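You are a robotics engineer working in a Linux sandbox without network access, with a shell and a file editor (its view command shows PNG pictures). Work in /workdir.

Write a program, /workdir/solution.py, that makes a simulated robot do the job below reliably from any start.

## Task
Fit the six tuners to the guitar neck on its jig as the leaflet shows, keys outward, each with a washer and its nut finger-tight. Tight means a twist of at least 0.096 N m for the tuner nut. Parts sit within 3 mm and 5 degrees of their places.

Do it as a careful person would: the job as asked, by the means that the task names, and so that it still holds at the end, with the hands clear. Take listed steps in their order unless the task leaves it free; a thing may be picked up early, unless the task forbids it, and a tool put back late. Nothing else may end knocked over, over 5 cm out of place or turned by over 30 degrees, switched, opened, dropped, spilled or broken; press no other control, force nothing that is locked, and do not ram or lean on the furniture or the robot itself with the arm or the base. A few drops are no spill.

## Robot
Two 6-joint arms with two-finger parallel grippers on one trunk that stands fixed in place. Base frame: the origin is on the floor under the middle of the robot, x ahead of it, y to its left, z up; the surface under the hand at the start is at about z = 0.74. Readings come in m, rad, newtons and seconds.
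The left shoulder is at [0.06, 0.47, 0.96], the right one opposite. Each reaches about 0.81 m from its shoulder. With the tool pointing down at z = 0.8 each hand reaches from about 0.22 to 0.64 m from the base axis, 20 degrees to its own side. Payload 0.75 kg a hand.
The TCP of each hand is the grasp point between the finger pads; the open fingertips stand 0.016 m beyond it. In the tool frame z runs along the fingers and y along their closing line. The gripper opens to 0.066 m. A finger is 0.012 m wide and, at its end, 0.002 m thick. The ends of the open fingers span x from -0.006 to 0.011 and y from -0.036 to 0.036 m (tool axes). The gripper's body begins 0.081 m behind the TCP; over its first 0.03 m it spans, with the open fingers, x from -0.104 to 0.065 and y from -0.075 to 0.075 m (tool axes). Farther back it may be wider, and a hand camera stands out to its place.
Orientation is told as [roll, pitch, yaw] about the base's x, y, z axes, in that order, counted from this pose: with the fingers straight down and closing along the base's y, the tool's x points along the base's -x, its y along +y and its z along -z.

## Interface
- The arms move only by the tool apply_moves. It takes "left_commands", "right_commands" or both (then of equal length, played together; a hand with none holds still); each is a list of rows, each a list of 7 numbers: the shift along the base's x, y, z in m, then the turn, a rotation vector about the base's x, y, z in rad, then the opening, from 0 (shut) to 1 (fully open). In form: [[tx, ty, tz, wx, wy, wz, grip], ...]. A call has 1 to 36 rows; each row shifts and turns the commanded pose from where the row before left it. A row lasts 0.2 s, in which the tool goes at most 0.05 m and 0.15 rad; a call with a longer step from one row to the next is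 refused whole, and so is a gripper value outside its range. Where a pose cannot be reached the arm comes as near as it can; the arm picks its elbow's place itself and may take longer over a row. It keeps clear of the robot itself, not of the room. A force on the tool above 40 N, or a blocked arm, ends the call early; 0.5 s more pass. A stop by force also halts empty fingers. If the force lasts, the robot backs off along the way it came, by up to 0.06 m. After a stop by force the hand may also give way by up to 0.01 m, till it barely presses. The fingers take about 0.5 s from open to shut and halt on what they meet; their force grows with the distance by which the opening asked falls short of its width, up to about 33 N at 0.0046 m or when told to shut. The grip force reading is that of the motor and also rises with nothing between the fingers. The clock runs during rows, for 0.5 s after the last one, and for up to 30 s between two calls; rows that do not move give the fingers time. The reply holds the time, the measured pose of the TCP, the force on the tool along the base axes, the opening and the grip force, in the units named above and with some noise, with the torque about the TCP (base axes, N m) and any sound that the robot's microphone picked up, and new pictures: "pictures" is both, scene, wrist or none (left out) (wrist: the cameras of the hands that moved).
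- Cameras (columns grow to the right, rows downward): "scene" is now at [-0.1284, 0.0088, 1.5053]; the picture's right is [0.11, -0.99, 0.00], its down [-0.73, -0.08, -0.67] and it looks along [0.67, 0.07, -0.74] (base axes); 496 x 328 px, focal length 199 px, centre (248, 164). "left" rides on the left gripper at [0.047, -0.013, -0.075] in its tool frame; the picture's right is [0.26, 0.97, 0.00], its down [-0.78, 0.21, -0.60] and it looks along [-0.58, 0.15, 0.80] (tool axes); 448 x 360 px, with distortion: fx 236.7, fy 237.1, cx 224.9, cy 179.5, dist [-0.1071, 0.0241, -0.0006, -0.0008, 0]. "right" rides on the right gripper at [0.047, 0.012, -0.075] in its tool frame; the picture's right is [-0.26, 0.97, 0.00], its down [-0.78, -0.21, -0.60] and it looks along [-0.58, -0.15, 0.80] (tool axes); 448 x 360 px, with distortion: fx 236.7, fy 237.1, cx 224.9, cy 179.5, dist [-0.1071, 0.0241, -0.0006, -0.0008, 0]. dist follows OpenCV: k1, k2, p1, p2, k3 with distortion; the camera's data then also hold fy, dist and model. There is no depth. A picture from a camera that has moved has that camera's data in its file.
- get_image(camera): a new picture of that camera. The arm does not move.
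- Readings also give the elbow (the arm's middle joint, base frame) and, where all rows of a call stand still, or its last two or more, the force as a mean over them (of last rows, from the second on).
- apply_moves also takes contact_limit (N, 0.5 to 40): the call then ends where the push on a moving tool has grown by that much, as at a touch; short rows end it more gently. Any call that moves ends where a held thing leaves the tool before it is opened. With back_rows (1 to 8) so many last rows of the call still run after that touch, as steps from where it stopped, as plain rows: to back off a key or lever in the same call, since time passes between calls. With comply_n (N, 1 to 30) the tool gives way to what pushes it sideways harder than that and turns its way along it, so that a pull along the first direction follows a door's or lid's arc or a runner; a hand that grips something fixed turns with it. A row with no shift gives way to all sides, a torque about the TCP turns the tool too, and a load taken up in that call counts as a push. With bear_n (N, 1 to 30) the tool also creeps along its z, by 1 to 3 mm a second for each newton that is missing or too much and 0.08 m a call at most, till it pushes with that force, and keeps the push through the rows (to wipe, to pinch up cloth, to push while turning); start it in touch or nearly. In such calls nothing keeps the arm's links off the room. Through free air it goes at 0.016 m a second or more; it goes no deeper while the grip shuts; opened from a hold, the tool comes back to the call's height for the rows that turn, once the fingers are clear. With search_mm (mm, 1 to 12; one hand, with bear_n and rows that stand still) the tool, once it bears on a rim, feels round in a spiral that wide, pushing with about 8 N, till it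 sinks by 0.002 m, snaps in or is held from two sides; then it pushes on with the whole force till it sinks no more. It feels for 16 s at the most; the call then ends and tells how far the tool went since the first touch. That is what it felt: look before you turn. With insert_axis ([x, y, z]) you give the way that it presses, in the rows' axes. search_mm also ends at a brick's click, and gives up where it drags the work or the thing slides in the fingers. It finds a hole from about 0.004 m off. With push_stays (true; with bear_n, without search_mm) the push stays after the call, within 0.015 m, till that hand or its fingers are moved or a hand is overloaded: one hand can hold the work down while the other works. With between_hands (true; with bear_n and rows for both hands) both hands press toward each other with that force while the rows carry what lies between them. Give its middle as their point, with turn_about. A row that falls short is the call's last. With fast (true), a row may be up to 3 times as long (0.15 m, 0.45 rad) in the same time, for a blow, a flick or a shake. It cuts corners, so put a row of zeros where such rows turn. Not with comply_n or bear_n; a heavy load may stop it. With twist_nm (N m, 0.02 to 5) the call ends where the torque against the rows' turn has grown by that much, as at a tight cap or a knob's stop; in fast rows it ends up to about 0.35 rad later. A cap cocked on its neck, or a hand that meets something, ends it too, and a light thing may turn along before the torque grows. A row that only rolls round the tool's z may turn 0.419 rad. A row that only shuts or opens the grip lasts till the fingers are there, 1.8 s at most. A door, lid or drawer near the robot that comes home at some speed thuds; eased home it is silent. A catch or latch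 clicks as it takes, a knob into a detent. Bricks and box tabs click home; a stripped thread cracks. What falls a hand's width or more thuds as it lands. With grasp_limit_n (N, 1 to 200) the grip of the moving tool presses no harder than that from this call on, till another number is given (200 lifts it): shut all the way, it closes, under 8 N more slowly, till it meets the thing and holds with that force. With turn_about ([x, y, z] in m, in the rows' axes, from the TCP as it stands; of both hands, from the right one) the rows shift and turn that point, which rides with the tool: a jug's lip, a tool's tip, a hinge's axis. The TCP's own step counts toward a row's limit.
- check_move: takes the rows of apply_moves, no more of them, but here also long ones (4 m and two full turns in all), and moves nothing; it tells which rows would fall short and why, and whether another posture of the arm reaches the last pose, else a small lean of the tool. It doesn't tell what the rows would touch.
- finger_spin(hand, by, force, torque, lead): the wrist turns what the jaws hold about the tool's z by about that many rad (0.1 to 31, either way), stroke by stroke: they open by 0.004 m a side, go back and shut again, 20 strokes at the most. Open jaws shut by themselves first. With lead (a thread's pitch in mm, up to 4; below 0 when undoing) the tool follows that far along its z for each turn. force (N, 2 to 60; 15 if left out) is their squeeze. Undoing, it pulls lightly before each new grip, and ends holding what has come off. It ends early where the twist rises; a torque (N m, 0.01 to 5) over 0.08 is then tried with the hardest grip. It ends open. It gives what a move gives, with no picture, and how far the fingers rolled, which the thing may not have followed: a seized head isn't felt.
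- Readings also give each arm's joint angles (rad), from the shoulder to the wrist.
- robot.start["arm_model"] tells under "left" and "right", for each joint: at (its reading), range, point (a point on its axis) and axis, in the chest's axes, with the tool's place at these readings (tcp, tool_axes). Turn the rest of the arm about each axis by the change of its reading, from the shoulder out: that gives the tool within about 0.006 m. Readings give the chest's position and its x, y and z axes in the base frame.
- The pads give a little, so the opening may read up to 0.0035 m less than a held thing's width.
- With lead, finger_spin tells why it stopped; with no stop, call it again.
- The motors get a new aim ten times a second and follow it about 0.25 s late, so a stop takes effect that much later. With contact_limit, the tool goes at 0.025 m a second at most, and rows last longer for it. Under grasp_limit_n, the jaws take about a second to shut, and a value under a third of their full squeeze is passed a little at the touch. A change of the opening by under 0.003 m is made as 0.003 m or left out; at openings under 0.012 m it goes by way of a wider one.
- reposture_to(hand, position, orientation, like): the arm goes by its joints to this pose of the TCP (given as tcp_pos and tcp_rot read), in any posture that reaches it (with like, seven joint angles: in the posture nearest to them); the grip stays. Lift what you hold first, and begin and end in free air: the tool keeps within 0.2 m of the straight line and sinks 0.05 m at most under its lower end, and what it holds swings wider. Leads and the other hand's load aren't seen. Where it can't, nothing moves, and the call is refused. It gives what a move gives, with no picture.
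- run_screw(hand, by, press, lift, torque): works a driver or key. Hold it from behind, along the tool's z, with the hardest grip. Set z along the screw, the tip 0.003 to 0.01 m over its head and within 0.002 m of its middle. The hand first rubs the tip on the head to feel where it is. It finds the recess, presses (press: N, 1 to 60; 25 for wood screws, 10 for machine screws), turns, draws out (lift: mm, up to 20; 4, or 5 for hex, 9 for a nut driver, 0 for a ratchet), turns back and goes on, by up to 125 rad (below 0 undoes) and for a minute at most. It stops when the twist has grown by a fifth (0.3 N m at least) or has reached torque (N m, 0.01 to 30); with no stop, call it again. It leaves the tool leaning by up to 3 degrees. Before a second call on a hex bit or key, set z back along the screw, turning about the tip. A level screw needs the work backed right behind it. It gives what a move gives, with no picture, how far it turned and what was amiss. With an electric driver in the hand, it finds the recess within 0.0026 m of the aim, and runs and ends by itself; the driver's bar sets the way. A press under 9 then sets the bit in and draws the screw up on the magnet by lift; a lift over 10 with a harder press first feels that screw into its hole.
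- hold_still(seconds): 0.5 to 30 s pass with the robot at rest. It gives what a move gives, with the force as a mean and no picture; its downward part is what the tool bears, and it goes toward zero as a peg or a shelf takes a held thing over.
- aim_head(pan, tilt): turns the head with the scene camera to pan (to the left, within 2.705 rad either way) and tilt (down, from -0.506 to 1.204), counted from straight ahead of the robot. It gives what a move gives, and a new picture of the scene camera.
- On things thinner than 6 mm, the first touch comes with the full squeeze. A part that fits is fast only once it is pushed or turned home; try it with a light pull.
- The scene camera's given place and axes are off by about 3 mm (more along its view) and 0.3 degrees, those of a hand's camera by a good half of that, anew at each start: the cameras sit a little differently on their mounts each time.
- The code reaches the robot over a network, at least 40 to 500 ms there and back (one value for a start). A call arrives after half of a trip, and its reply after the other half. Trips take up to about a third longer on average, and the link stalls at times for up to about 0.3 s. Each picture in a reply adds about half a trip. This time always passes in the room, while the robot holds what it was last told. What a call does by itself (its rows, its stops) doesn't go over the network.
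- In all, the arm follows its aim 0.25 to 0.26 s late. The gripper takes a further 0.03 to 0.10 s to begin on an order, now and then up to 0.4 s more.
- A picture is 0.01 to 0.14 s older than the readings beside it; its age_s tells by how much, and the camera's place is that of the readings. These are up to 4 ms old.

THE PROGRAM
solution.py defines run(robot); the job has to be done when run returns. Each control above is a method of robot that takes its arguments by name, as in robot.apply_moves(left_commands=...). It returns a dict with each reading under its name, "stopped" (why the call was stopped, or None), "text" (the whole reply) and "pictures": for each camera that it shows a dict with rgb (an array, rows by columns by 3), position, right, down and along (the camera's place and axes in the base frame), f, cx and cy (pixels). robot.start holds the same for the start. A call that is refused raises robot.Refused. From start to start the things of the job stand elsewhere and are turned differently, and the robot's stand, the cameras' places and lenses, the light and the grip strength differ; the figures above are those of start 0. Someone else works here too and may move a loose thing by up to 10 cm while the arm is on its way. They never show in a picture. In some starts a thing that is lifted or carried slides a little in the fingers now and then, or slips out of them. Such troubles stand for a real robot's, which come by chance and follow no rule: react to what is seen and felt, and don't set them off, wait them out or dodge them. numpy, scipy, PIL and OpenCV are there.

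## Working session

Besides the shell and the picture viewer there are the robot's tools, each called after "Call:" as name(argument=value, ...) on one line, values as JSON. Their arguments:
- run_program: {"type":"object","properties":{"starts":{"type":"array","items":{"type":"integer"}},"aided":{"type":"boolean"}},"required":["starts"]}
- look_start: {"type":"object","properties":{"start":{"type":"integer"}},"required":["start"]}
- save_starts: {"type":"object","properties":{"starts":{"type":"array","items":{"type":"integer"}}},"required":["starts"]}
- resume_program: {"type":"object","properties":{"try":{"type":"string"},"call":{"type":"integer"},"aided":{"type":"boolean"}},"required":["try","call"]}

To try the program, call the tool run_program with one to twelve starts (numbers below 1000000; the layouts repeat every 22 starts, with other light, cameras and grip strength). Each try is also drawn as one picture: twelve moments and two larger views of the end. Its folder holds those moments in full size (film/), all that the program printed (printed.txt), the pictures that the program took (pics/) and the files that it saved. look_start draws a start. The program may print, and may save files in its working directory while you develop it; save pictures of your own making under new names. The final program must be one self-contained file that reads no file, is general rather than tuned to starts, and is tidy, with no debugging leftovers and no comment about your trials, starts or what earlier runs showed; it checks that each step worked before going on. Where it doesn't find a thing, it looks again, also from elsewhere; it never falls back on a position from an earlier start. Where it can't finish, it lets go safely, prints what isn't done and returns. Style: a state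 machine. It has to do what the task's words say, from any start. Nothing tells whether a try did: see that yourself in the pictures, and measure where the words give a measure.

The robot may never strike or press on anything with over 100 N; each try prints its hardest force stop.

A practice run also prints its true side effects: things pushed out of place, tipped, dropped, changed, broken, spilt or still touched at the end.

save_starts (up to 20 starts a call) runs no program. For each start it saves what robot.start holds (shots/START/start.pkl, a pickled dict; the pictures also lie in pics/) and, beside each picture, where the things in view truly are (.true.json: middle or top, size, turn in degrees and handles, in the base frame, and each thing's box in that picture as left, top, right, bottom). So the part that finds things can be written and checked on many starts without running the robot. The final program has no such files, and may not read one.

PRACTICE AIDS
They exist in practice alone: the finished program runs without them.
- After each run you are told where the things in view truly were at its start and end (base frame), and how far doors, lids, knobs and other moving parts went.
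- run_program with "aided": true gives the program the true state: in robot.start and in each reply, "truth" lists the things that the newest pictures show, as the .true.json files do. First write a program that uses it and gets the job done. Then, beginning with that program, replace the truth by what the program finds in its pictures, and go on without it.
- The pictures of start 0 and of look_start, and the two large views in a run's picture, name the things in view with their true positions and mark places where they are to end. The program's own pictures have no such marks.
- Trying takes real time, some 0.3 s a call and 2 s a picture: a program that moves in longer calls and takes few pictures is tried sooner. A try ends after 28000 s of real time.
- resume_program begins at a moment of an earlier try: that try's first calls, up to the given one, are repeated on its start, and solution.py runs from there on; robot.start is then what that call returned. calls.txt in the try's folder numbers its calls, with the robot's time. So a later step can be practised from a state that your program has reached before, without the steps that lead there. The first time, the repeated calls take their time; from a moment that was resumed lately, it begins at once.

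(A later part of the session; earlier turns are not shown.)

```bash
cd /workdir/dev; cat src/71_tuners.py src/72_neck.py
```

```text
    # ------------------------------------------------------------ tuners into the pockets

    def efforts(self, part, grips, opening=None, least_gap=0.002):
        """For each hand and grip, how awkward it is at the part's pose; with an opening, also whether it is free."""
        poses = part @ grips
        margins = np.array([np.minimum(hand.margin(poses), hand.margin(raised(poses, 0.06))) for hand in self.hands])
        costs = np.where(margins > 0.01, 0.15 / (0.05 + np.abs(margins)), np.inf)
        if opening:
            shape, obstacles = Shape(opening), self.room.obstacles(apart_from=part)
            obstacles = obstacles[norm(obstacles - part[:3, 3], 1) < 0.26]
            for k in np.flatnonzero(np.isfinite(costs).any(0)):
                gap = shape.clearance(poses[k], obstacles)
                costs[:, k] += np.interp(gap - least_gap, [0, 0.004], [1, 0]) if gap > least_gap else np.inf
        return costs

    def free_places(self, part, gap):
        """Places on the bare table, amid the things that are known to stand on it, where this part could be set down."""
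        room = self.room
        known = np.array([T[:2, 3] for T in (room.plate, room.neck, room.neck_place, room.board, *room.loose_tuners)] + room.used_spots)
        faces = ConvexHull(known).equations
        obstacles = room.obstacles(apart_from=part)[::3, :2]
        spots = [*lattice(steps(0.24, 0.72, 0.03), steps(-0.5, 0.2, 0.03), [0])[:, :2], part[:2, 3]]
        return [p for p in spots if (faces[:, :2] @ p + faces[:, 2]).max() < 0.01 and norm(obstacles - p, 1).min() > gap]

    def farthest_seat(self, done):
        return max(set(range(6)) - set(done), key=lambda k: norm(self.room.seat(k)[:3, 3] - self.right.shoulder))

    def seating_costs(self):
        """How awkward each hand and grip is at the pocket; grips that failed there count as worse."""
        costs = self.efforts(self.room.seat(self.seat), TUNER_GRIPS, 0.024) + SEATING_COST
        for seat, hand, grip in self.failed_grips:
            if seat == self.seat:
                costs[self.hands.index(hand)] += [0.5 * (angle_between(G, grip) < 25 * DEG) for G in TUNER_GRIPS]
        return costs

    def detours(self, tuner, pick, seating):
        """Plans that set the tuner down where a grip that suits the pocket will do, or at least nearer to the arm."""
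        def by_way_of(spot, opening=None):
            there = self.efforts(spot, TUNER_GRIPS, opening)
            onward = min((there + CARRYING_COST + seating).min(), 20 + 30 * norm(spot[:3, 3] - self.right.shoulder))
            return pick + there, REGRIP_COST + onward + 2 * apart(spot, tuner), tuner, spot

        spots = [flat([*p, TABLE], yaw) for p in self.free_places(tuner, 0.05) for yaw in np.arange(0, 360, 30) * DEG + p.sum() * 50]
        rough = sorted(map(by_way_of, spots), key=lambda plan: plan[0].min() + plan[1])
        return [by_way_of(plan[3], 0.032) for plan in rough[:24:3]]

    def adopt(self, plans):
        """Take the best of the plans: (costs by hand and grip, further cost, the tuner, where to set it down if at all)."""
        costs, _, self.tuner, self.spot = min(plans, key=lambda plan: plan[0].min() + plan[1])
        if not np.isfinite(costs.min()):
            raise Trouble("no tuner can be reached")
        hand, grip = np.unravel_index(costs.argmin(), costs.shape)
        self.hand, self.grip = self.hands[hand], TUNER_GRIPS[grip]
        trace("plan", self.hand.name, self.tuner[:2, 3] * 1e3, "lean", TUNER_LEANS[grip], "az", TUNER_AZIMUTHS[grip], "cost", round(costs.min(), 2), "seat", self.seat, "spot", None if self.spot is None else self.spot[:2, 3] * 1e3)

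    def choose_tuner(self):
        """Choose a tuner and a grip that puts it into the next pocket, or else a place from which that can be done."""
        room = self.room
        if not room.loose_tuners:
            return self.search_tuners
        self.seat = self.farthest_seat(room.seated)
        seating = self.seating_costs()
        picks = [self.efforts(T, TUNER_GRIPS, 0.032) + CARRYING_COST for T in room.loose_tuners]
        plans = [(pick + seating, 0, T, None) for pick, T in zip(picks, room.loose_tuners)]
        if min(plan[0].min() for plan in plans) > seating.min() + REGRIP_COST:
            for pick, T in zip(picks, room.loose_tuners):
                plans += self.detours(T, pick, seating)
        self.adopt(plans)
        return self.pick_tuner

    def forget(self, tuner):
        self.room.used_spots.append(tuner[:2, 3])
        self.room.loose_tuners = [T for T in self.room.loose_tuners if apart(T, tuner) > 0.018]

    def pick_tuner(self):
        room, hand, planned = self.room, self.hand, self.tuner
        view = self.look_at(place(planned, [0.012, 0, 0.01]), 0.17, [hand], asides=(0, 22))
        self.forget(planned)
        self.note_tuners(view)
        tuner = min(room.loose_tuners, key=lambda T: apart(T, planned), default=None)
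        if tuner is None or apart(tuner, planned) > 0.012 or angle_between(tuner, planned) > 10 * DEG:
            trace("tuner not at its place")
            return self.search_tuners
        hand.grip = 0.03 / FULL_OPENING
        hand.travel(raised(tuner @ self.grip, 0.03))
        good_view = (tuner @ self.grip @ hand.mount)[2, 2] < -0.4
        if good_view:
            fit = Fit(hand.look(), whole_tuner_outline, tuner, spread(3, 0.3, 0.1, 5))
            trace("near", fit.count, round(fit.share, 2), (fit.pose[:3, 3] - tuner[:3, 3]) * 1e3)
            if fit.share < 0.45:
                return self.choose_tuner
            tuner = level(fit.pose, TABLE)
        self.forget(tuner)
        if not self.grip_tuner(tuner):
            return self.search_tuners
        if good_view:
            tuner = Fit(hand.look(), whole_tuner_outline, tuner, spread(2, 0.1, 0.5, 2), (4, 2.5, 1.5, 1.5)).pose
        self.hold(tuner, 0.003)
        self.tuner = level(tuner, TABLE)
        return self.seat_tuner if self.spot is None else self.set_tuner_down

    def grip_tuner(self, tuner):
        """Come down round the bush and shut the jaws; tells whether they hold it."""
        hand = self.hand
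        hand.go(tuner @ self.grip, 0.008)
        hand.settle(tuner @ self.grip, PINCH)
        hand.set_opening(0, grasp_limit_n=FULL_GRIP)
        if 0.0045 < hand.opening < 0.0105:
            return True
        trace("bad grip", hand.opening)
        self.let_go(hand, 0.03)
        return False

    def hold(self, part, least_opening):
        self.held, self.least_opening = inverse(self.hand.pose) @ part, least_opening

    def let_go(self, hand, opening, rise=0.03):
        self.held = None
        hand.set_opening(opening)
        hand.go(raised(hand.pose, rise), 0.01)

    def carry(self, goal, height):
        self.hand.travel(goal, height)
        self.check_grip()

    def check_grip(self):
        if self.hand.opening < self.least_opening:
            raise Lost("a part slipped out of the fingers")

    def set_tuner_down(self):
        hand = self.hand
        goal = self.spot @ inverse(self.held)
        self.carry(raised(goal, 0.016), CLEAR_LEVEL + 0.02)
        hand.settle(raised(goal, 0.013), self.held[:3, 3], across=3 * MM, height=3 * MM, angle=2 * DEG)
        hand.touch_down(goal, self.held[:3, 3], 0.003)
        hand.ease()
        self.check_grip()
        self.room.loose_tuners.append(level(hand.pose @ self.held, TABLE))
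        self.let_go(hand, 0.026)
        return self.choose_tuner

    def lower(self, goal, depth, most, step=1.5 * MM):
        """Take the held part down in small steps until it is at the depth over its goal; gives the height reached."""
        for _ in range(most):
            error = self.hand.error(goal, self.held[:3, 3])
            if -error[2] < depth:
                break
            self.hand.nudge(np.r_[0.7 * error[:2], -step], self.held[:3, 3])
        return -self.hand.error(goal, self.held[:3, 3])[2]

    def seat_tuner(self):
        """Tip the tuner towards the pocket's corner that is nearest to the shoulder, and line it up by a picture of both."""
        room, hand = self.room, self.hand
        rim = raised(room.seat(self.seat), POCKET_DEPTH)
        self.inward = unit((hand.shoulder - rim[:3, 3]) * [1, 1, 0])
        tipped = rim @ frame(rot(np.cross(UP, np.sign(self.inward @ rim[:3, :3])) * TIP_IN))
        hover = UP * 0.010 - self.inward * 0.013
        self.carry(moved(tipped @ inverse(self.held), hover), CLEAR_LEVEL + 0.02)
        for turn in range(5):
            view = hand.look()
            if turn == 0:
                guesses = [hand.pose @ self.held @ flat((0, 0, 0), yaw * DEG) for yaw in (0, -8, 8)]
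                fit = best_fit(view, whole_tuner_outline, guesses, spread(0.5, 0.2, 0.4, 2.5))
                trace("in hand", fit.count, round(fit.share, 2), (inverse(guesses[0]) @ fit.pose)[:3, 3] * 1e3, rotvec((inverse(guesses[0]) @ fit.pose)[:3, :3]) / DEG)
                if fit.share < 0.42:
                    return self.withdraw_tuner
                if fit.share > 0.55 and fit.count > 35:
                    self.held = inverse(hand.pose) @ fit.pose
            self.goal = self.see_plate(view) @ inverse(room.plate) @ tipped @ inverse(self.held)
            twist = rotvec(self.goal[:3, :3] @ hand.pose[:3, :3].T)
            if abs(twist[2]) < 0.7 * DEG and norm(twist[:2]) < 1.3 * DEG:
                break
            hand.go(moved(self.goal, hover))
            self.check_grip()
        return self.slide_tuner

    def see_plate(self, view):
        return Fit(view, plate_outline, self.room.plate, spread(1, 1, 0.1, 0.1), (4, 3, 2, 1.5)).pose

    def slide_tuner(self):
        """Dip the low corner into the pocket and draw it gently along the rim until both walls hold it."""
        hand, foot, inward = self.hand, self.held[:3, 3], self.inward
        side, way = np.cross(UP, inward), inward - UP
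        hand.settle(moved(self.goal, UP * 0.009 - inward * 0.013), foot, across=1.5 * MM, height=1.5 * MM, angle=np.pi)
        for _ in range(2):
            hand.nudge(way * 2 * MM + 0.7 * side * (side @ hand.error(self.goal, foot)), foot)
        offsets = []
        for sway, strength in ((0, 0.6), (0, 1), *[(1, 1), (-1, 1)] * 5):
            hand.press((inward * DRAG_FORCE - UP * DRAG_WEIGHT) * strength + side * sway * SWAY_FORCE, foot, way + side * sway)
            offsets.append(-hand.error(self.goal, foot))
            if offsets[-1] @ inward > 0.006 or abs(offsets[-1] @ side) > 0.014:
                return self.withdraw_tuner
            if len(offsets) > 3 and norm((offsets[-1] - offsets[-2])[:2]) < 1.3 * MM and offsets[-1] @ inward > -0.004:
                break
        return self.right_tuner

    def right_tuner(self):
        """Press the tuner down into the corner and set it upright there."""
        hand, foot = self.hand, self.held[:3, 3]
        hand.press(self.inward * 0.6 - UP * 1.5, foot, -UP)
        push = hand.give(foot) @ (self.inward * 0.5 - UP * 2.5)
        upright = flat(place(hand.pose, foot), yaw_of(self.room.seat(self.seat))) @ inverse(self.held)
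        hand.follow([moved(T, push) for T in between(hand.pose, upright, 0.0008)])
        depth = hand.error(self.goal, foot)[2]
        hand.follow([moved(upright, -hand.error(upright, foot))], since=moved(upright, push))
        self.check_grip()
        trace("sunk %.1f" % (depth * 1e3))
        if depth < 1.5 * MM:
            return self.withdraw_tuner
        self.let_go(hand, 0.024)
        return self.check_tuner

    def withdraw_tuner(self):
        """A tuner that didn't go in has turned in the fingers, so it is set down and gripped afresh."""
        self.hand.go(raised(self.hand.pose, 0.014), 0.005)
        self.failed_grips.append((self.seat, self.hand, self.grip))
        self.spot = self.tuner
        return self.set_tuner_down

    def seat_in(self, view, index):
        return self.see_plate(view) @ inverse(self.room.plate) @ self.room.seat(index)

    def check_tuner(self):
        """Look at the tuner aslant and from above."""
        room, hand = self.room, self.hand
        room.seated.append(self.seat)
        hand.set_opening(0.045)
        views = [hand.look(), self.look_at(place(room.seat(self.seat), UP * 0.02), 0.14, [hand])]
        trace("truth", [(t['tilt'], t['foot_top_z']) for t in truths(self.robot, 'tuner') if apart(flat(t['centre']), room.seat(self.seat) @ flat([0.0145, 0, 0])) < 0.02])
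        if all([sits_flat(view, self.seat_in(view, self.seat)) for view in views]):
            return self.next_step
        self.failed_grips.append((self.seat, hand, self.grip))
        return self.take_tuner_out

    def check_tuners(self):
        """Make sure that no tuner has been disturbed before the neck goes on."""
        view = self.look_at(self.room.plate[:3, 3], 0.18)
        for self.seat in range(6):
            if not sits_flat(view, self.seat_in(view, self.seat)):
                near = self.look_at(place(self.room.seat(self.seat), UP * 0.02), 0.14)
                if not sits_flat(near, self.seat_in(near, self.seat)):
                    return self.take_tuner_out
        return self.find_neck

    def take_tuner_out(self):
        """Grip a tuner that stands askew in its pocket, to set it down on the table."""
        room = self.room
        view = self.look_at(place(room.seat(self.seat), UP * 0.02), 0.14)
        seat = self.seat_in(view, self.seat)
        shift, likeness = find_post(view, seat, 0.011)
        room.seated.remove(self.seat)
        trace("post", shift * 1e3, likeness)
        tuner = moved(seat, shift * 0.58 + UP * 0.002)
        self.adopt(self.detours(tuner, self.efforts(tuner, TUNER_GRIPS, 0.028) + 3 * CARRYING_COST, self.seating_costs()))
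        hand = self.take(self.hand)
        hand.grip = 0.026 / FULL_OPENING
        hand.travel(raised(tuner @ self.grip, 0.03))
        if not self.grip_tuner(tuner):
            return self.search_tuners
        self.hold(tuner, 0.003)
        hand.go(raised(hand.pose, 0.014), 0.005)
        return self.set_tuner_down

    # ------------------------------------------------------------ the neck onto the posts

    def find_neck(self):
        self.sight_loose_neck()
        return self.pick_neck

    def track_neck(self, guess, reach=0.02):
        """The neck's pose as the right hand's camera sees it."""
        view = self.right.look()
        fit = best_fit(view, head_outline, [raised(guess, k * 0.004) for k in range(-6, 3)], spread(2, 3, 1.5, 1))
        if fit.share < 0.6:
            fit = max(fit, locate_neck(view, guess, reach, 9), key=lambda fit: fit.count)
        trace("  neck", round(fit.share, 2), (fit.pose[:3, 3] - self.room.plate[:3, 3] - UP * NECK_SEAT) * 1e3, rotvec(fit.pose[:3, :3] @ self.room.plate[:3, :3].T) / DEG, "vs guess", (fit.pose[:3, 3] - guess[:3, 3]) * 1e3, "op %.1f" % (self.left.opening * 1e3), self.left.reply["left_ft_force"])
        if fit.share < 0.45:
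            raise Trouble("the headstock is out of sight")
        return fit.pose

    def pick_neck(self):
        """The left hand takes the neck where it balances, while the right hand's camera watches the headstock."""
        room = self.room
        self.hand = hand = self.left
        self.goal = raised(room.plate, NECK_SEAT)
        hand.grip = NECK_OPENING / FULL_OPENING
        grips = [G for G in NECK_GRIPS
                 if hand.margin(np.array([raised(T, h) @ G for T in (room.neck, self.goal) for h in (0, 0.05)])).min() > 0.02]
        if not grips:
            raise Trouble("the neck is out of reach")
        hand.travel(raised(room.neck @ grips[0], 0.08))
        self.grip = next((G for G in grips if hand.allows(moved(room.neck @ G, [-0.003, 0, 0]))), grips[-1])
        trace("neck grip", [k for k, G in enumerate(NECK_GRIPS) if G is self.grip], (room.neck @ self.grip)[:3, 3] * 1e3)
        hand.travel(raised(room.neck @ self.grip, 0.035))
        neck = self.track_neck(room.neck)
        if apart(neck, room.neck) > 0.004 or angle_between(neck, room.neck) > 4 * DEG:
            return self.find_neck
        hand.settle(raised(room.neck @ self.grip, 0.028), across=1.5 * MM, height=3 * MM, angle=1.5 * DEG)
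        hand.go(room.neck @ self.grip, 0.008)
        hand.settle(room.neck @ self.grip, across=1.2 * MM, height=1.2 * MM, angle=1.5 * DEG, tries=6)
        hand.set_opening(0, grasp_limit_n=FULL_GRIP)
        if not 0.04 < hand.opening < 0.054:
            self.let_go(hand, NECK_OPENING, 0.06)
            return self.find_neck
        self.hold(self.track_neck(room.neck), 0.03)
        return self.carry_neck

    def follow_neck(self):
        """See anew how the neck lies in the hand; gives its pose."""
        hand = self.left
        self.check_grip()
        neck = self.track_neck(hand.pose @ self.held)
        self.held = inverse(hand.pose) @ neck
        return neck

    def carry_neck(self):
        room, hand = self.room, self.left
        hand.go(raised(hand.pose, 0.012), 0.004)
        room.neck = self.follow_neck()
        lifted = raised(self.goal, 0.05)
        view = self.look_at(lifted[:3, 3] - UP * 0.02, 0.2, [self.right], alone=False)
        plate = Fit(view, plate_outline, room.plate, spread(1, 1, 0.2, 0.2), (4, 3, 2, 1.5))
        trace("plate", plate.share, (plate.pose[:3, 3] - room.plate[:3, 3]) * 1e3, rotvec(plate.pose[:3, :3]) / DEG)
        self.goal = raised(plate.pose, NECK_SEAT)
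        hand.go(level(room.neck, lifted[2, 3]) @ inverse(self.held), 0.01)
        hand.go(raised(self.goal, 0.05) @ inverse(self.held), 0.015)
        return self.align_neck

    def align_neck(self):
        """Bring the holes over the posts, and down to just over the bushes."""
        hand, neck = self.left, self.follow_neck()
        for _ in range(12):
            twist = np.abs(rotvec(neck[:3, :3] @ self.goal[:3, :3].T))
            if (twist < np.array([0.6, 1.2, 0.3]) * DEG).all():
                break
            hand.go(raised(self.goal, 0.041) @ inverse(self.held))
            neck = self.follow_neck()
        for height, across in ((0.037, 0.8), (0.031, 1.0), (0.026, 0.35)):
            hand.settle(raised(self.goal, height) @ inverse(self.held), self.held[:3, 3], across * MM, 1.2 * MM, np.pi, 16)
            self.follow_neck()
        return self.lower_neck

    def lower_neck(self):
        """Feel the holes onto the bushes and let the neck down."""
        hand, held = self.left, self.held
        for k in range(14):
            miss = self.goal[:3, 3] - (hand.pose @ self.held)[:3, 3]
            lag = hand.error(self.goal @ inverse(held), held[:3, 3])[2] - miss[2]
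            trace("lag %.1f" % (lag * 1e3))
            if -miss[2] < 0.019 or lag > 0.007:
                break
            stuck = lag > 0.0015
            dither = 0.7 * MM * stuck * np.array([np.cos(2.4 * k), np.sin(2.4 * k)])
            hand.nudge(np.r_[0.8 * miss[:2] + dither, -(0.6 if stuck else 1.5) * MM], held[:3, 3])
            self.follow_neck()
        if (hand.pose @ self.held)[2, 3] - self.goal[2, 3] > 0.019:
            hand.go(raised(hand.pose, 0.022), 0.005)
            return self.align_neck if self.visits["align_neck"] % 3 else self.set_neck_down
        hand.go(raised(hand.pose, (self.goal @ inverse(held))[2, 3] - 0.002 - hand.pose[2, 3]), 0.002)
        self.track_neck(self.goal)
        self.let_go(hand, NECK_OPENING + 0.002, 0.06)
        return self.check_neck

    def set_neck_down(self):
        """Put a neck that won't go on back on the table, so that the tuners can be looked over."""
        room, hand = self.room, self.left
        hand.go(raised(hand.pose, 0.02), 0.005)
        hand.go(level(room.neck_place, self.goal[2, 3] + 0.05) @ inverse(self.held), 0.015)
        hand.go(raised(room.neck_place, 0.014) @ inverse(self.held), 0.008)
        hand.touch_down(room.neck_place @ self.grip, PAD, 0.002)
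        room.neck = room.neck_place
        self.let_go(hand, NECK_OPENING + 0.002, 0.06)
        return self.check_tuners

    def check_neck(self):
        room = self.room
        room.neck = self.track_neck(raised(self.goal, 0.016))
        trace(truths(self.robot, "guitar neck"), [(t['tilt'], t['foot_top_z']) for t in truths(self.robot, 'tuner')])
        if norm(room.neck[:3, 3] - self.goal[:3, 3]) > 2.5 * MM:
            return self.pick_neck
        room.neck, room.neck_on = raised(room.plate, NECK_SEAT), True
        return self.next_step
```

```bash
cd /workdir/dev; cat src/74_rings.py src/76_nuts.py src/80_recover.py devtail.py main.py x3.py
```

```text
    # ------------------------------------------------------------ washers and nuts from the board to the posts

    def picking_costs(self, ring):
        """By hand, lean and azimuth. An arm wavers most along its length, so the jaws should close across that."""
        grips = ring.grips.reshape(-1, 4, 4)
        costs = self.efforts(ring.pose, grips, ring.kind.opening, 0.001)
        costs += [0.8 * np.abs((ring.pose @ grips)[:, :3, 1] @ unit(ring.pose[:3, 3] - hand.shoulder)) for hand in self.hands]
        return costs.reshape(2, len(RING_LEANS), -1) + (np.where(RING_LEANS < 0, 4.8, 2.4) * RING_LEANS ** 2)[:, None]

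    def placing_costs(self, index):
        """By hand, lean and yaw."""
        grips = np.array([tips_at(np.zeros(3), yaw, lean) for lean in RING_LEANS for yaw in POST_YAWS])
        place_at = flat(place(self.room.seat(index), UP * LOWEST_TIPS))
        return self.efforts(place_at, grips, self.kind.opening - 0.004).reshape(2, len(RING_LEANS), -1)

    def choose_ring(self):
        """Share the washers, or later the nuts, out among the posts, and take the easiest pair.

        Hand and lean have to suit both places; the ring may turn about its axis on the way.
        """
        room = self.room
        self.kind = WASHER if len(room.washers) < 6 else NUT
        seats = [k for k in range(6) if k not in (room.washers if self.kind is WASHER else room.nuts)]
        rings = [ring for ring in room.rings if ring.kind is self.kind]
        if not rings:
            return self.search_ring
        if any(ring.peg is not None for ring in rings):
            self.sight_board()
        picks, drops = [self.picking_costs(ring) for ring in rings], [self.placing_costs(k) for k in seats]
        totals = np.array([[pick.min(2) + drop.min(2) for drop in drops] for pick in picks])
        costs = np.minimum(totals.min((2, 3)), RELAY_COST)
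        i, j = min(zip(*linear_sum_assignment(costs)), key=lambda pair: costs[pair] + 3 * rings[pair[0]].misses)
        self.ring, self.seat, self.spot = rings[i], seats[j], None
        if costs[i, j] == RELAY_COST:
            return self.plan_relay(picks[i], drops[j])
        return self.adopt_ring(picks[i], drops[j])

    def adopt_ring(self, pick, drop):
        totals = pick.min(2) + drop.min(2)
        if not np.isfinite(totals.min()):
            raise Trouble(f"no hand can bring a {self.kind.name} to its post")
        hand, lean = np.unravel_index(totals.argmin(), totals.shape)
        self.hand, self.lean, self.yaw = self.hands[hand], RING_LEANS[lean], POST_YAWS[drop[hand, lean].argmin()]
        self.grip = self.ring.grips[lean, pick[hand, lean].argmin()]
        trace("plan", self.kind.name, self.seat, self.hand.name, self.ring.pose[:2, 3] * 1e3, "lean", round(self.lean / DEG), "yaws", round(heading(self.ring.pose @ self.grip) / DEG), round(self.yaw / DEG), "cost %.2f" % totals.min(), "peg" if self.ring.peg is not None else "flat", "" if self.spot is None else self.spot[:2, 3] * 1e3)
        return self.pick_ring

    def plan_relay(self, pick, drop):
        """Find a place on the table where a ring can be gripped anew, or by the other hand."""
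        grips = np.array([tips_at(np.zeros(3), yaw, lean) for lean in RING_LEANS for yaw in POST_YAWS])

        def costs_at(spot, opening=None):
            costs = self.efforts(raised(spot, HOVER), grips, opening).reshape(drop.shape) + 4 * RING_LEANS[:, None] ** 2
            return (pick.min(2) + costs.min(2)).min() + (drop.min(2) + costs.min(2)).min(), spot, costs

        rough = sorted((costs_at(flat([*p, TABLE])) for p in self.free_places(self.ring.pose, 0.04)), key=lambda plan: plan[0])
        _, self.spot, costs = min((costs_at(plan[1], self.kind.opening) for plan in rough[:8]), key=lambda plan: plan[0])
        return self.adopt_ring(pick, costs)

    def pick_ring(self):
        kind, ring, hand = self.kind, self.ring, self.take(self.hand)
        hand.grip = kind.opening / FULL_OPENING
        hand.travel(raised(ring.pose @ self.grip, 0.018))
        fit = kind.locate(hand.look(), ring.pose, 4.6 * MM)
        trace("near", fit.count, round(fit.share, 2), (fit.pose[:3, 3] - ring.pose[:3, 3]) * 1e3, rotvec(fit.pose[:3, :3] @ ring.pose[:3, :3].T) / DEG)
        if fit.share < 0.33:
            return self.put_ring_off
        pose = flat([*fit.pose[:2, 3], ring.pose[2, 3]], yaw_of(fit.pose if kind is NUT else ring.pose))
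        goal = pose @ self.grip
        hand.settle(raised(goal, 0.014), PAD, across=1.5 * MM, height=4 * MM, angle=1.5 * DEG, tries=4)
        n = self.robot.n
        if ring.peg is None:
            hand.settle(goal, PAD, across=0.7 * MM, height=1.5 * MM, angle=np.pi)
            hand.touch_down(raised(goal, -HOVER), PAD, 0.002)
        else:
            hand.straddle(goal, kind.width, np.array([1.8, 0.5, 1.5]) * MM)
        hand.set_opening(kind.shut, grasp_limit_n=RING_GRIP)
        trace("  shut", self.robot.n - n, hand.error(goal, PAD) @ rot_z(heading(hand.pose)) * 1e3, "op %.1f" % (hand.opening * 1e3), truth_near(self.robot, kind, pose))
        if not kind.pinch + 0.0004 < hand.opening < kind.width + 0.0005:
            self.let_go(hand, kind.opening, 0.02)
            return self.put_ring_off
        self.room.rings.remove(ring)
        self.hold(pose, kind.pinch)
        self.held[1, 3] = 0
        hand.lead(UP * 0.012, PAD, UP)
        trace("  lifted", (hand.pose @ self.held - pose)[:3, 3] * 1e3, "op %.1f" % (hand.opening * 1e3), truth_near(self.robot, kind, pose), [t['centre'][2] for t in truths(self.robot, 'peg board')])
        return self.place_ring if self.spot is None else self.set_ring_down

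    def put_ring_off(self):
        """Leave this ring for later; after three misses it counts as lost."""
        self.ring.misses += 1
        if self.ring.misses == 3:
            self.room.rings.remove(self.ring)
        return self.choose_ring

    def ring_at(self, point):
        """The tool pose that puts the middle of the held ring's underside at the point."""
        return tool_at(point + UP * self.kind.thickness, attitude(self.yaw, self.lean), self.held[:3, 3])

    def set_ring_down(self):
        hand, goal = self.hand, self.ring_at(self.spot[:3, 3])
        self.carry(raised(goal, 0.018), CLEAR_LEVEL)
        hand.touch_down(goal, PAD, 0.002)
        hand.ease()
        self.check_grip()
        self.room.rings.append(Ring(self.kind, pose=level(hand.pose @ self.held, TABLE + self.kind.thickness)))
        self.let_go(hand, self.kind.opening)
        return self.choose_ring

    def see_posts(self, view, seat):
        """The foot of a post where this picture has it."""
        fit = Fit(view, posts_outline, self.room.plate, spread(1, 0.4, 0.1, 0.3), (4, 3, 2, 1.5, 1.5))
        trace("  posts", fit.count, round(fit.share, 2), (place(fit.pose, SEATS[seat]) - place(self.room.plate, SEATS[seat])) * 1e3)
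        return place(fit.pose, SEATS[seat] - UP * POCKET_DEPTH)

    def see_held_ring(self):
        """See how the ring lies in the fingers, and where the post is."""
        kind, hand = self.kind, self.hand
        view, guess = hand.look(), hand.pose @ self.held
        fit = kind.locate(view, guess, 1.6 * MM)
        if fit.share < 0.5:
            fit = best_fit(view, kind.outline, [T for z in (-4, -2, 0, 2) for T in around(raised(guess, z * MM), 4.6 * MM)], spread(2, 2, 10, 5))
        trace("in hand", fit.count, round(fit.share, 2), place(inverse(hand.pose), fit.pose[:3, 3]) * 1e3 - self.held[:3, 3] * 1e3, rotvec(fit.pose[:3, :3] @ guess[:3, :3].T) / DEG, truth_near(self.robot, kind, guess))
        if fit.share > 0.5:
            self.held = inverse(hand.pose) @ fit.pose
        view.hide(place(hand.pose @ self.held, kind.body), 1)
        self.foot = self.see_posts(view, self.seat)

    def place_ring(self):
        """Line the ring up over its post, by pictures that show both, and let it down onto the bush."""
        kind, hand = self.kind, self.hand
        self.foot = self.room.seat(self.seat)[:3, 3]
        self.carry(self.ring_at(self.foot + UP * (POST_TOP + 0.012)), CLEAR_LEVEL)
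        hand.settle(self.ring_at(self.foot + UP * (POST_TOP + 0.008)), self.held[:3, 3], 3 * MM, 2.5 * MM, 1.5 * DEG)
        for height, across in ((POST_TOP + 0.003, 0.6), (BUSH_TOP + 0.003, 0.35 if kind is NUT else 0.6)):
            self.see_held_ring()
            ok = hand.settle(self.ring_at(self.foot + UP * height), self.held[:3, 3], across * MM, 1.2 * MM, np.pi, 25)
            trace("  settled", ok, hand.error(self.ring_at(self.foot + UP * height), self.held[:3, 3]) * 1e3)
            self.check_grip()
        if kind is WASHER:
            self.let_go(hand, kind.opening - 0.004, 0.01)
            return self.press_washer
        height = self.lower(self.ring_at(self.foot + UP * (LOOSE_NUT_TOP - NUT_THICKNESS)), 0.5 * MM, 5, 1.2 * MM)
        trace("  down to %.1f" % (height * 1e3), "op %.1f" % (hand.opening * 1e3))
        self.let_go(hand, kind.opening - 0.004, 0.02)
        self.room.nuts.append(self.seat)
        self.phase, self.nut_top = self.yaw, LOOSE_NUT_TOP
        return self.plan_strokes

    def press_washer(self):
        """A washer may jam askew on the bush, so the fingertips press it down on either side of that."""
        hand, goal = self.hand, tips_on(self.foot + UP * WASHER_TOP, self.yaw, self.lean)
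        trace("before", truth_near(self.robot, WASHER, flat(self.foot)))
        hand.set_opening(0.0125)
        hand.settle(raised(goal, 0.010), PAD, across=0.6 * MM, height=1.5 * MM, angle=np.pi)
        self.pressed = hand.touch_down(goal, PAD, 0.001) < 0.002
        hand.lead(UP * 0.02, PAD, UP)
        hand.set_opening(0.045)
        return self.check_washer

    def check_washer(self):
        view = self.hand.look()
        self.foot = self.see_posts(view, self.seat)
        trace("after", self.pressed, truth_near(self.robot, WASHER, flat(self.foot)))
        if not has_washer(view, self.foot):
            return self.search_ring
        if not self.pressed:
            return self.press_washer
        self.room.washers.append(self.seat)
        return self.next_step

    def search_ring(self):
        raise Trouble("a ring is lost")

    # ------------------------------------------------------------ turning a nut down

    def plan_strokes(self):
        """Choose the hand and lean that give long strokes well within the arm's range."""
        seat = self.room.seat(self.seat)
        shape, obstacles = Shape(STROKE_OPENING), self.room.obstacles(apart_from=seat)
        yaws = np.arange(0, 360, 5) * DEG
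        plans = []
        for lean in np.array([0, -8, -15, -22, -28, -34, -39, -43, -47]) * DEG:
            poses = np.array([tips_at(place(seat, UP * LOWEST_TIPS), yaw, lean) for yaw in yaws])
            free = np.array([shape.clearance(T, obstacles) > 0.002 for T in poses])
            for hand in self.hands:
                margins = np.where(free, np.minimum(hand.margin(poses), hand.margin(raised(poses, 0.025))), -1)
                for flats in range(1, 6):
                    worst = np.min([np.roll(margins, -k) for k in range(12 * flats + 3)], axis=0)
                    if worst.max() > 0.01:
                        cost = 1 / flats + lean ** 2 + 0.05 / (0.03 + worst.max())
                        plans.append((cost, hand, lean, yaws[worst.argmax()], flats * FLAT + 10 * DEG))
        if not plans:
            raise Trouble("no hand can turn a nut")
        cost, self.hand, self.lean, self.yaw, self.span = min(plans, key=lambda plan: plan[0])
        trace("strokes", self.hand.name, "lean", self.lean / DEG, "from", self.yaw / DEG, "span", self.span / DEG, "cost %.2f" % cost)
        self.foot, self.resisted = seat[:3, 3], 0
        hand = self.take(self.hand)
        hand.grip = 0.045 / FULL_OPENING
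        hand.travel(self.stroke_pose(self.stroke_start(), 0.016))
        return self.check_nut

    def stroke_start(self):
        """The first yaw of the range at which the pads meet two flats."""
        return self.yaw + self.span - (self.yaw + self.span - self.phase) % FLAT

    def stroke_pose(self, yaw, lift=0.0):
        return tips_at(self.foot + UP * (max(self.nut_top - 0.0062, LOWEST_TIPS) + lift), yaw, self.lean)

    def arc(self, start, end, lifts, step=7.6 * DEG):
        count = int(abs(end - start) / step) + 1
        return [self.stroke_pose(start + (end - start) * k, np.interp(k, np.linspace(0, 1, len(lifts)), lifts))
                for k in np.arange(1, count + 1) / count]

    def check_nut(self):
        """See how far down its thread the nut is, and where its flats are."""
        room, hand = self.room, self.hand
        view = hand.look()
        self.foot = self.see_posts(view, self.seat)
        view.hide(cylinder(POST_RADIUS, LOOSE_NUT_TOP, POST_TOP) + self.foot, 1)
        nut = flat(self.foot, self.phase + FLAT / 2)
        guesses = [raised(nut, top) for top in steps(TIGHT_NUT_TOP, LOOSE_NUT_TOP, 1.3 * MM)]
        if self.nut_top == LOOSE_NUT_TOP:
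            guesses += around(guesses[-1], 1.6 * MM)
        fit = best_fit(view, nut_outline, [T @ flat((0, 0, 0), yaw * DEG) for T in guesses for yaw in (0, -20, 20)], spread(0.4, 1, 1.5, 8))
        trace("nut", fit.count, round(fit.share, 2), (fit.pose[:3, 3] - self.foot) * 1e3, rotvec(fit.pose[:3, :3] @ nut[:3, :3].T) / DEG, "expected %.1f" % (self.nut_top * 1e3), [(t['centre'], t['tilt']) for t in truths(self.robot, 'tuner nut') if norm(t['centre'][:2] - self.foot[:2]) < 0.02])
        if fit.share < 0.45:
            raise Trouble("a nut is not on its post")
        top, phase = fit.pose[2, 3] - self.foot[2], yaw_of(fit.pose) - FLAT / 2
        if abs(top - self.nut_top) > 1.2 * MM:
            self.nut_top = top
        if top > TIGHT_NUT_TOP + 1.2 * MM:
            self.resisted = 0
        if self.resisted > 1 and abs(wrap(phase - self.seen_phase, FLAT)) < 12 * DEG:
            room.tight.append(self.seat)
            return self.next_step
        self.phase = self.seen_phase = phase
        hand.grip = STROKE_OPENING / FULL_OPENING
        hand.follow(self.arc(self.hand_yaw(), self.stroke_start(), [0.016, 0.006]))
        return self.grip_nut

    def hand_yaw(self):
        middle = self.yaw + self.span / 2
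        return middle + wrap(heading(self.hand.pose) - middle)

    def grip_nut(self):
        """Shut gently on two flats, so that a fingertip that is too low does the washer no harm."""
        hand, goal = self.hand, self.stroke_pose(self.stroke_start())
        n = self.robot.n
        ok = hand.settle(goal, PAD, across=1.3 * MM, height=0.7 * MM if self.nut_top < 0.0375 else 1.5 * MM, angle=4 * DEG)
        self.anchor = hand.pose
        hand.set_opening(0, grasp_limit_n=8)
        trace("top %.2f" % (self.nut_top * 1e3), "yaw %.0f" % (self.hand_yaw() / DEG), ok, self.robot.n - n, hand.error(goal, PAD) * 1e3, "op %.1f" % (hand.opening * 1e3))
        if abs(hand.opening - NUT_WIDTH) < 0.001:
            return self.turn_nut
        return self.leave_nut

    def turn_nut(self):
        """One clockwise stroke, bit by bit where the thread nears its end.

        Once the nut has resisted, a short, slow and harder stroke follows, which it must resist as well.
        """
        hand, start, trial = self.hand, self.stroke_start(), self.resisted > 0
        end = max(self.yaw, start - 28 * DEG) if trial else self.yaw
        press = -np.interp(self.nut_top, [0.036, 0.039], [0, 0.002])
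        path = [self.anchor] + self.arc(start, end, [press, press, press, 0], (2.5 if trial else 7.6) * DEG)
        free_turns = (self.nut_top - TIGHT_NUT_TOP) / THREAD_PITCH - 0.6
        count = 6 if trial else max(int(free_turns * 360 / 7.6), 4)
        resisted = False
        while len(path) > 1 and not resisted:
            try:
                stopped = hand.follow(path[1:count + 1], since=path[0], twist_nm=TIGHT_TWIST if trial else SNUG_TWIST,
                                      grasp_limit_n=STROKE_GRIP)["stopped"]
            except Lost:
                stopped = True
            path, count = path[min(count, len(path) - 1):], 6 if trial else 4
            resisted = stopped or hand.opening > PRISED_OPENING or apart(hand.pose, path[0]) > 0.006
        self.phase = self.hand_yaw()
        self.nut_top -= (start - self.phase) / (2 * np.pi) * THREAD_PITCH
        trace("     turned %.0f" % ((start - self.phase) / DEG), hand.error(path[0], PAD) * 1e3, "op %.1f" % (hand.opening * 1e3), hand.reply[hand.name + "_moment"][2], [(t['centre'][2], t['yaw']) for t in truths(self.robot, 'tuner nut') if norm(t['centre'][:2] - self.foot[:2]) < 0.02], "RESISTED" if resisted else "", "trial" if trial else "")
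        self.resisted = self.resisted + 1 if resisted else 0
        if resisted or self.nut_top < TIGHT_NUT_TOP - 1.5 * THREAD_PITCH:
            return self.leave_nut
        hand.set_opening(STROKE_OPENING)
        hand.follow(self.arc(self.phase, self.stroke_start(), [0.003, 0.003, 0.001]), since=path[0])
        return self.grip_nut

    def leave_nut(self):
        hand = self.hand
        hand.set_opening(STROKE_OPENING)
        hand.go(self.stroke_pose(self.hand_yaw(), 0.016), 0.008)
        hand.set_opening(0.045)
        return self.check_nut

    # ------------------------------------------------------------ when a step fails

    def recover(self):
        for hand in self.hands:
            self.let_go(hand, max(hand.opening + 0.012, 0.03), 0.04)
        return self.next_step

    def give_up(self):
        print("Not finished:", self.trouble)
        return self.finish



# ---- development only
import pickle, time, sys, os, traceback
np.set_printoptions(suppress=True, linewidth=200, precision=2, legacy='1.25')
CAP=[2600,25]
class Logged:
    def __init__(s, robot, base=0):
        s.r = robot; s.start = robot.start; s.Refused = robot.Refused; s.log = [('start', {}, robot.start)]; s.last=robot.start; s.base=base; s.stops=0
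    @property
    def n(s): return s.base+len(s.log)-1
    def __getattr__(s, n):
        if n.startswith('__'): raise AttributeError(n)
        def f(**k):
            if len(s.log)>CAP[0] or s.stops>CAP[1]: raise KeyboardInterrupt('cap')
            o = getattr(s.r, n)(**k); s.log.append((n, k, o))
            if 'time' in o: s.last=o
            if o.get('stopped') and 'torque' not in o['stopped']: s.stops+=1
            if o.get('stopped'): print('   [%d] %s stopped: %s' % (s.n, n, o['stopped'][:130]))
            extra=[l[:170] for l in o.get('text','').split('\n') if any(w in l for w in ('sound','heard','click','thud','crack','left the','out of reach'))]
            if extra: print('   [%d]' % s.n, extra)
            return o
        return f
    def save(s, n='log.pkl'): pickle.dump(s.log, open(n, 'wb'))
VIEWS=[]
trace=print
_look=Hand.look
def look(self):
    v=_look(self); v.n=len(self.robot.log)-1
    VIEWS.append(dict(n=v.n,hand=self.name,pose=v.pose,tool=v.tool,joints=v.joints,opening=v.opening,tag=TAG[0])); return v
Hand.look=look
TAG=[None]
class _P(pickle.Pickler):
    def persistent_id(s,o):
        if isinstance(o,Logged): return 'robot'
class _U(pickle.Unpickler):
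    def persistent_load(s,i): return s.robot
    def find_class(s,m,n):
        return globals()[n] if n in globals() and isinstance(globals()[n],type) and globals()[n].__module__==Job.__module__ else super().find_class(m,n)
def plain(o):
    if isinstance(o,Logged): return ('@robot',)
    if isinstance(o,Counter): return ('@counter',dict(o))
    if isinstance(o,Hand): return ('@hand',o.name)
    if isinstance(o,Kind): return ('@ring',o.name)
    if type(o) in (list,tuple): return type(o)(plain(x) for x in o)
    if type(o) is dict: return {k:plain(x) for k,x in o.items()}
    if type(o).__module__==Job.__module__: return ('@obj',type(o).__name__,plain(vars(o)))
    return o
def unplain(o,job):
    if type(o) is tuple and o and isinstance(o[0],str):
        if o[0]=='@robot': return job.robot
        if o[0]=='@counter': return Counter(o[1])
        if o[0]=='@ring': return WASHER if o[1]=='washer' else NUT
        if o[0]=='@hand': return job.H[o[1]]
        if o[0]=='@obj': x=globals()[o[1]].__new__(globals()[o[1]]); vars(x).update(unplain(o[2],job)); return x
    if type(o) in (list,tuple): return type(o)(unplain(x,job) for x in o)
    if type(o) is dict: return {k:unplain(x,job) for k,x in o.items()}
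    return o
def checkpoint(job,name):
    os.makedirs('ck',exist_ok=True)
    hands={h.name:plain({k:v for k,v in vars(h).items() if k!='reply'}) for h in job.hands}
    pickle.dump((name,hands,plain({k:v for k,v in vars(job).items() if k not in ('H','trouble')})),open('ck/%d.pkl'%job.robot.n,'wb'))
def restore(robot,blob):
    name,hands,state=pickle.loads(blob); job=Job.__new__(Job); job.robot=robot; job.H={h:Hand.__new__(Hand) for h in hands}
    for h in hands: vars(job.H[h]).update(unplain(hands[h],job))
    job.trouble=None; vars(job).update(unplain(state,job)); room=job.room
    if not hasattr(room,'rings'):
        room.rings=[Ring(k,k.pegs[i]) for k in (WASHER,NUT) for i in room.full_pegs[k.name]]; room.set_board(room.board)
    if isinstance(getattr(job,'ring',None),Ring):
        job.ring=next((r for r in room.rings if r.pose is not None and np.allclose(r.pose,job.ring.pose)),job.ring)
    return job,name
RESUMES=[]
STOP_AT=None
def truths(robot,name):
    for e in robot.log[::-1]:
        if e[2].get('truth'): return [t for t in e[2]['truth'] if t['name']==name]
    return []
def truth_near(robot,kind,T,r=0.015):
    return [(t['centre'],t['tilt']) for t in truths(robot,'fibre washer' if kind is WASHER else 'tuner nut') if norm(t['centre'][:2]-T[:2,3])<r]
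def dev(f):
    def run(robot):
        def off(r):
            hs=pickle.loads(r[1])[1]
            return sum(abs(hs[h]['joints'][k]-robot.start[h+'_joint angles'][j]) for h in hs for k,j in ((1,1),(2,3)))
        RESUME=min(RESUMES,key=off) if len(RESUMES)>1 else RESUMES[0] if RESUMES else None
        robot=Logged(robot,RESUME[0] if RESUME else 0)
        out=sys.stdout; sys.stdout=open('out.txt','w',buffering=1)
        try:
            if RESUME: job,name=restore(robot,RESUME[1])
            else: job,name=Job(robot),'find_things'
            f(job,name)
        except BaseException:
            traceback.print_exc(file=sys.stdout)
        finally: robot.save(); pickle.dump(VIEWS,open('views.pkl','wb'))
    return run
def drive(job,name,until=None):
    state=getattr(job,name)
    while state and state.__name__!=until:
        TAG[0]=state.__name__; checkpoint(job,state.__name__); print('== %s [%d]'%(state.__name__,job.robot.n))
        state=job.step(state)
    if state: checkpoint(job,state.__name__); print('== %s [%d] (held)'%(state.__name__,job.robot.n))
@dev
def run(job,name):
    drive(job,name)
CAP[0]=900
@dev
def run(job,name):
    drive(job,name,'choose_tuner')
    room,robot=job.room,job.robot; rng=np.random.default_rng(int(room.plate[0,3]*1e5)); room.neck_place=room.neck
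    def drop(kind,p):
        hand=job.hand; goal=job.ring_at(np.r_[p,TABLE+0.078]); job.carry(goal,CLEAR_LEVEL)
        TAG[0]='held'; v=hand.look(); g=hand.pose@job.held; fit=kind.locate(v,g,1.6*MM)
        print('CARRIED',kind.name,round(fit.share,2),(fit.pose-g)[:3,3]*1e3,truth_near(robot,kind,g),'op %.1f'%(hand.opening*1e3))
        before=[t['centre'] for t in truths(robot,'fibre washer' if kind is WASHER else 'tuner nut') if t['centre'][2]<0.79]
        hand.set_opening(0.03); job.held=None; robot.hold_still(seconds=1); TAG[0]='dropped'
        job.look_at(np.r_[p,TABLE],0.17)
        ts=[t for t in truths(robot,'fibre washer' if kind is WASHER else 'tuner nut') if all(norm(np.array(t['centre'])-r.pose[:3,3])>0.006 for r in room.rings) and all(norm(np.array(t['centre'])-c)>0.004 for c in gone)]
        t=min(ts,key=lambda t:norm(t['centre'][:2]-p),default=None)
        print('LANDED',kind.name,None if t is None else (round(norm(t['centre'][:2]-p)*1e3),t['centre'],t['tilt'])); TAG[0]=None
        return t
    gone=[]
    for k in range(12):
        kind=NUT if k<6 else WASHER
        room.washers=list(range(6)) if kind is NUT else [s for s in range(6) if s!=k%6]; room.nuts=[s for s in range(6) if s!=k%6]
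        try:
            job.choose_ring(); TAG[0]='pick'; print('== pick',robot.n)
            if job.pick_ring().__name__=='put_ring_off': print('MISSED peg'); continue
            P=[p for p in job.free_places(job.ring.pose,0.05) if job.hand.margin(job.ring_at(np.r_[p,TABLE+0.078]))>0.05 and all(norm(p-c[:2])>0.05 for c in gone)]
            if not P:
                job.yaw=heading(job.hand.pose); P=[p for p in job.free_places(job.ring.pose,0.04) if job.hand.margin(job.ring_at(np.r_[p,TABLE+0.078]))>0.02]
            t=drop(kind,P[rng.integers(len(P))])
            if t is None: continue
            if 20<t['tilt']<160 or t['centre'][2]>0.746: gone.append(np.array(t['centre'])); continue
            ring=Ring(kind,pose=flat([*(t['centre'][:2]+rng.normal(0,0.001,2)),TABLE+kind.thickness],t['yaw']*DEG))
            if kind is NUT:
                v=job.look_at(ring.pose[:3,3],0.15); fit=best_fit(v,nut_outline,[T@flat((0,0,0),y*DEG) for T in around(ring.pose,3.1*MM) for y in (0,20,40)],spread(2,0.5,1,8)); ring.pose=level(fit.pose,TABLE+kind.thickness)
            room.rings.append(ring); job.ring=ring; job.spot=None
            pick=job.picking_costs(ring); pick+=rng.uniform(0,2,pick.shape[:2])[...,None]
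            job.adopt_ring(pick,np.where(np.isfinite(job.placing_costs(job.seat)),0,3.0)); TAG[0]='flatpick'; print('== flatpick',robot.n)
            if job.pick_ring().__name__=='put_ring_off':
                print('MISSED flat'); room.rings.remove(ring); gone.append(np.array(t['centre'])); continue
            job.yaw=heading(job.hand.pose)
            target=room.board[:2,3]+rng.uniform(-0.05,0.05,2) if k>=9 else room.plate[:2,3]+rng.uniform(-0.07,0.07,2) if k%3==0 else ring.pose[:2,3]
            if job.hand.margin(job.ring_at(np.r_[target,TABLE+0.078]))<0.02: target=ring.pose[:2,3]
            t=drop(kind,target)
            if t: gone.append(np.array(t['centre']))
        except (Trouble,ValueError) as e:
            print('!! TROUBLE',e,robot.n); job.recover()
    job.finish()
```

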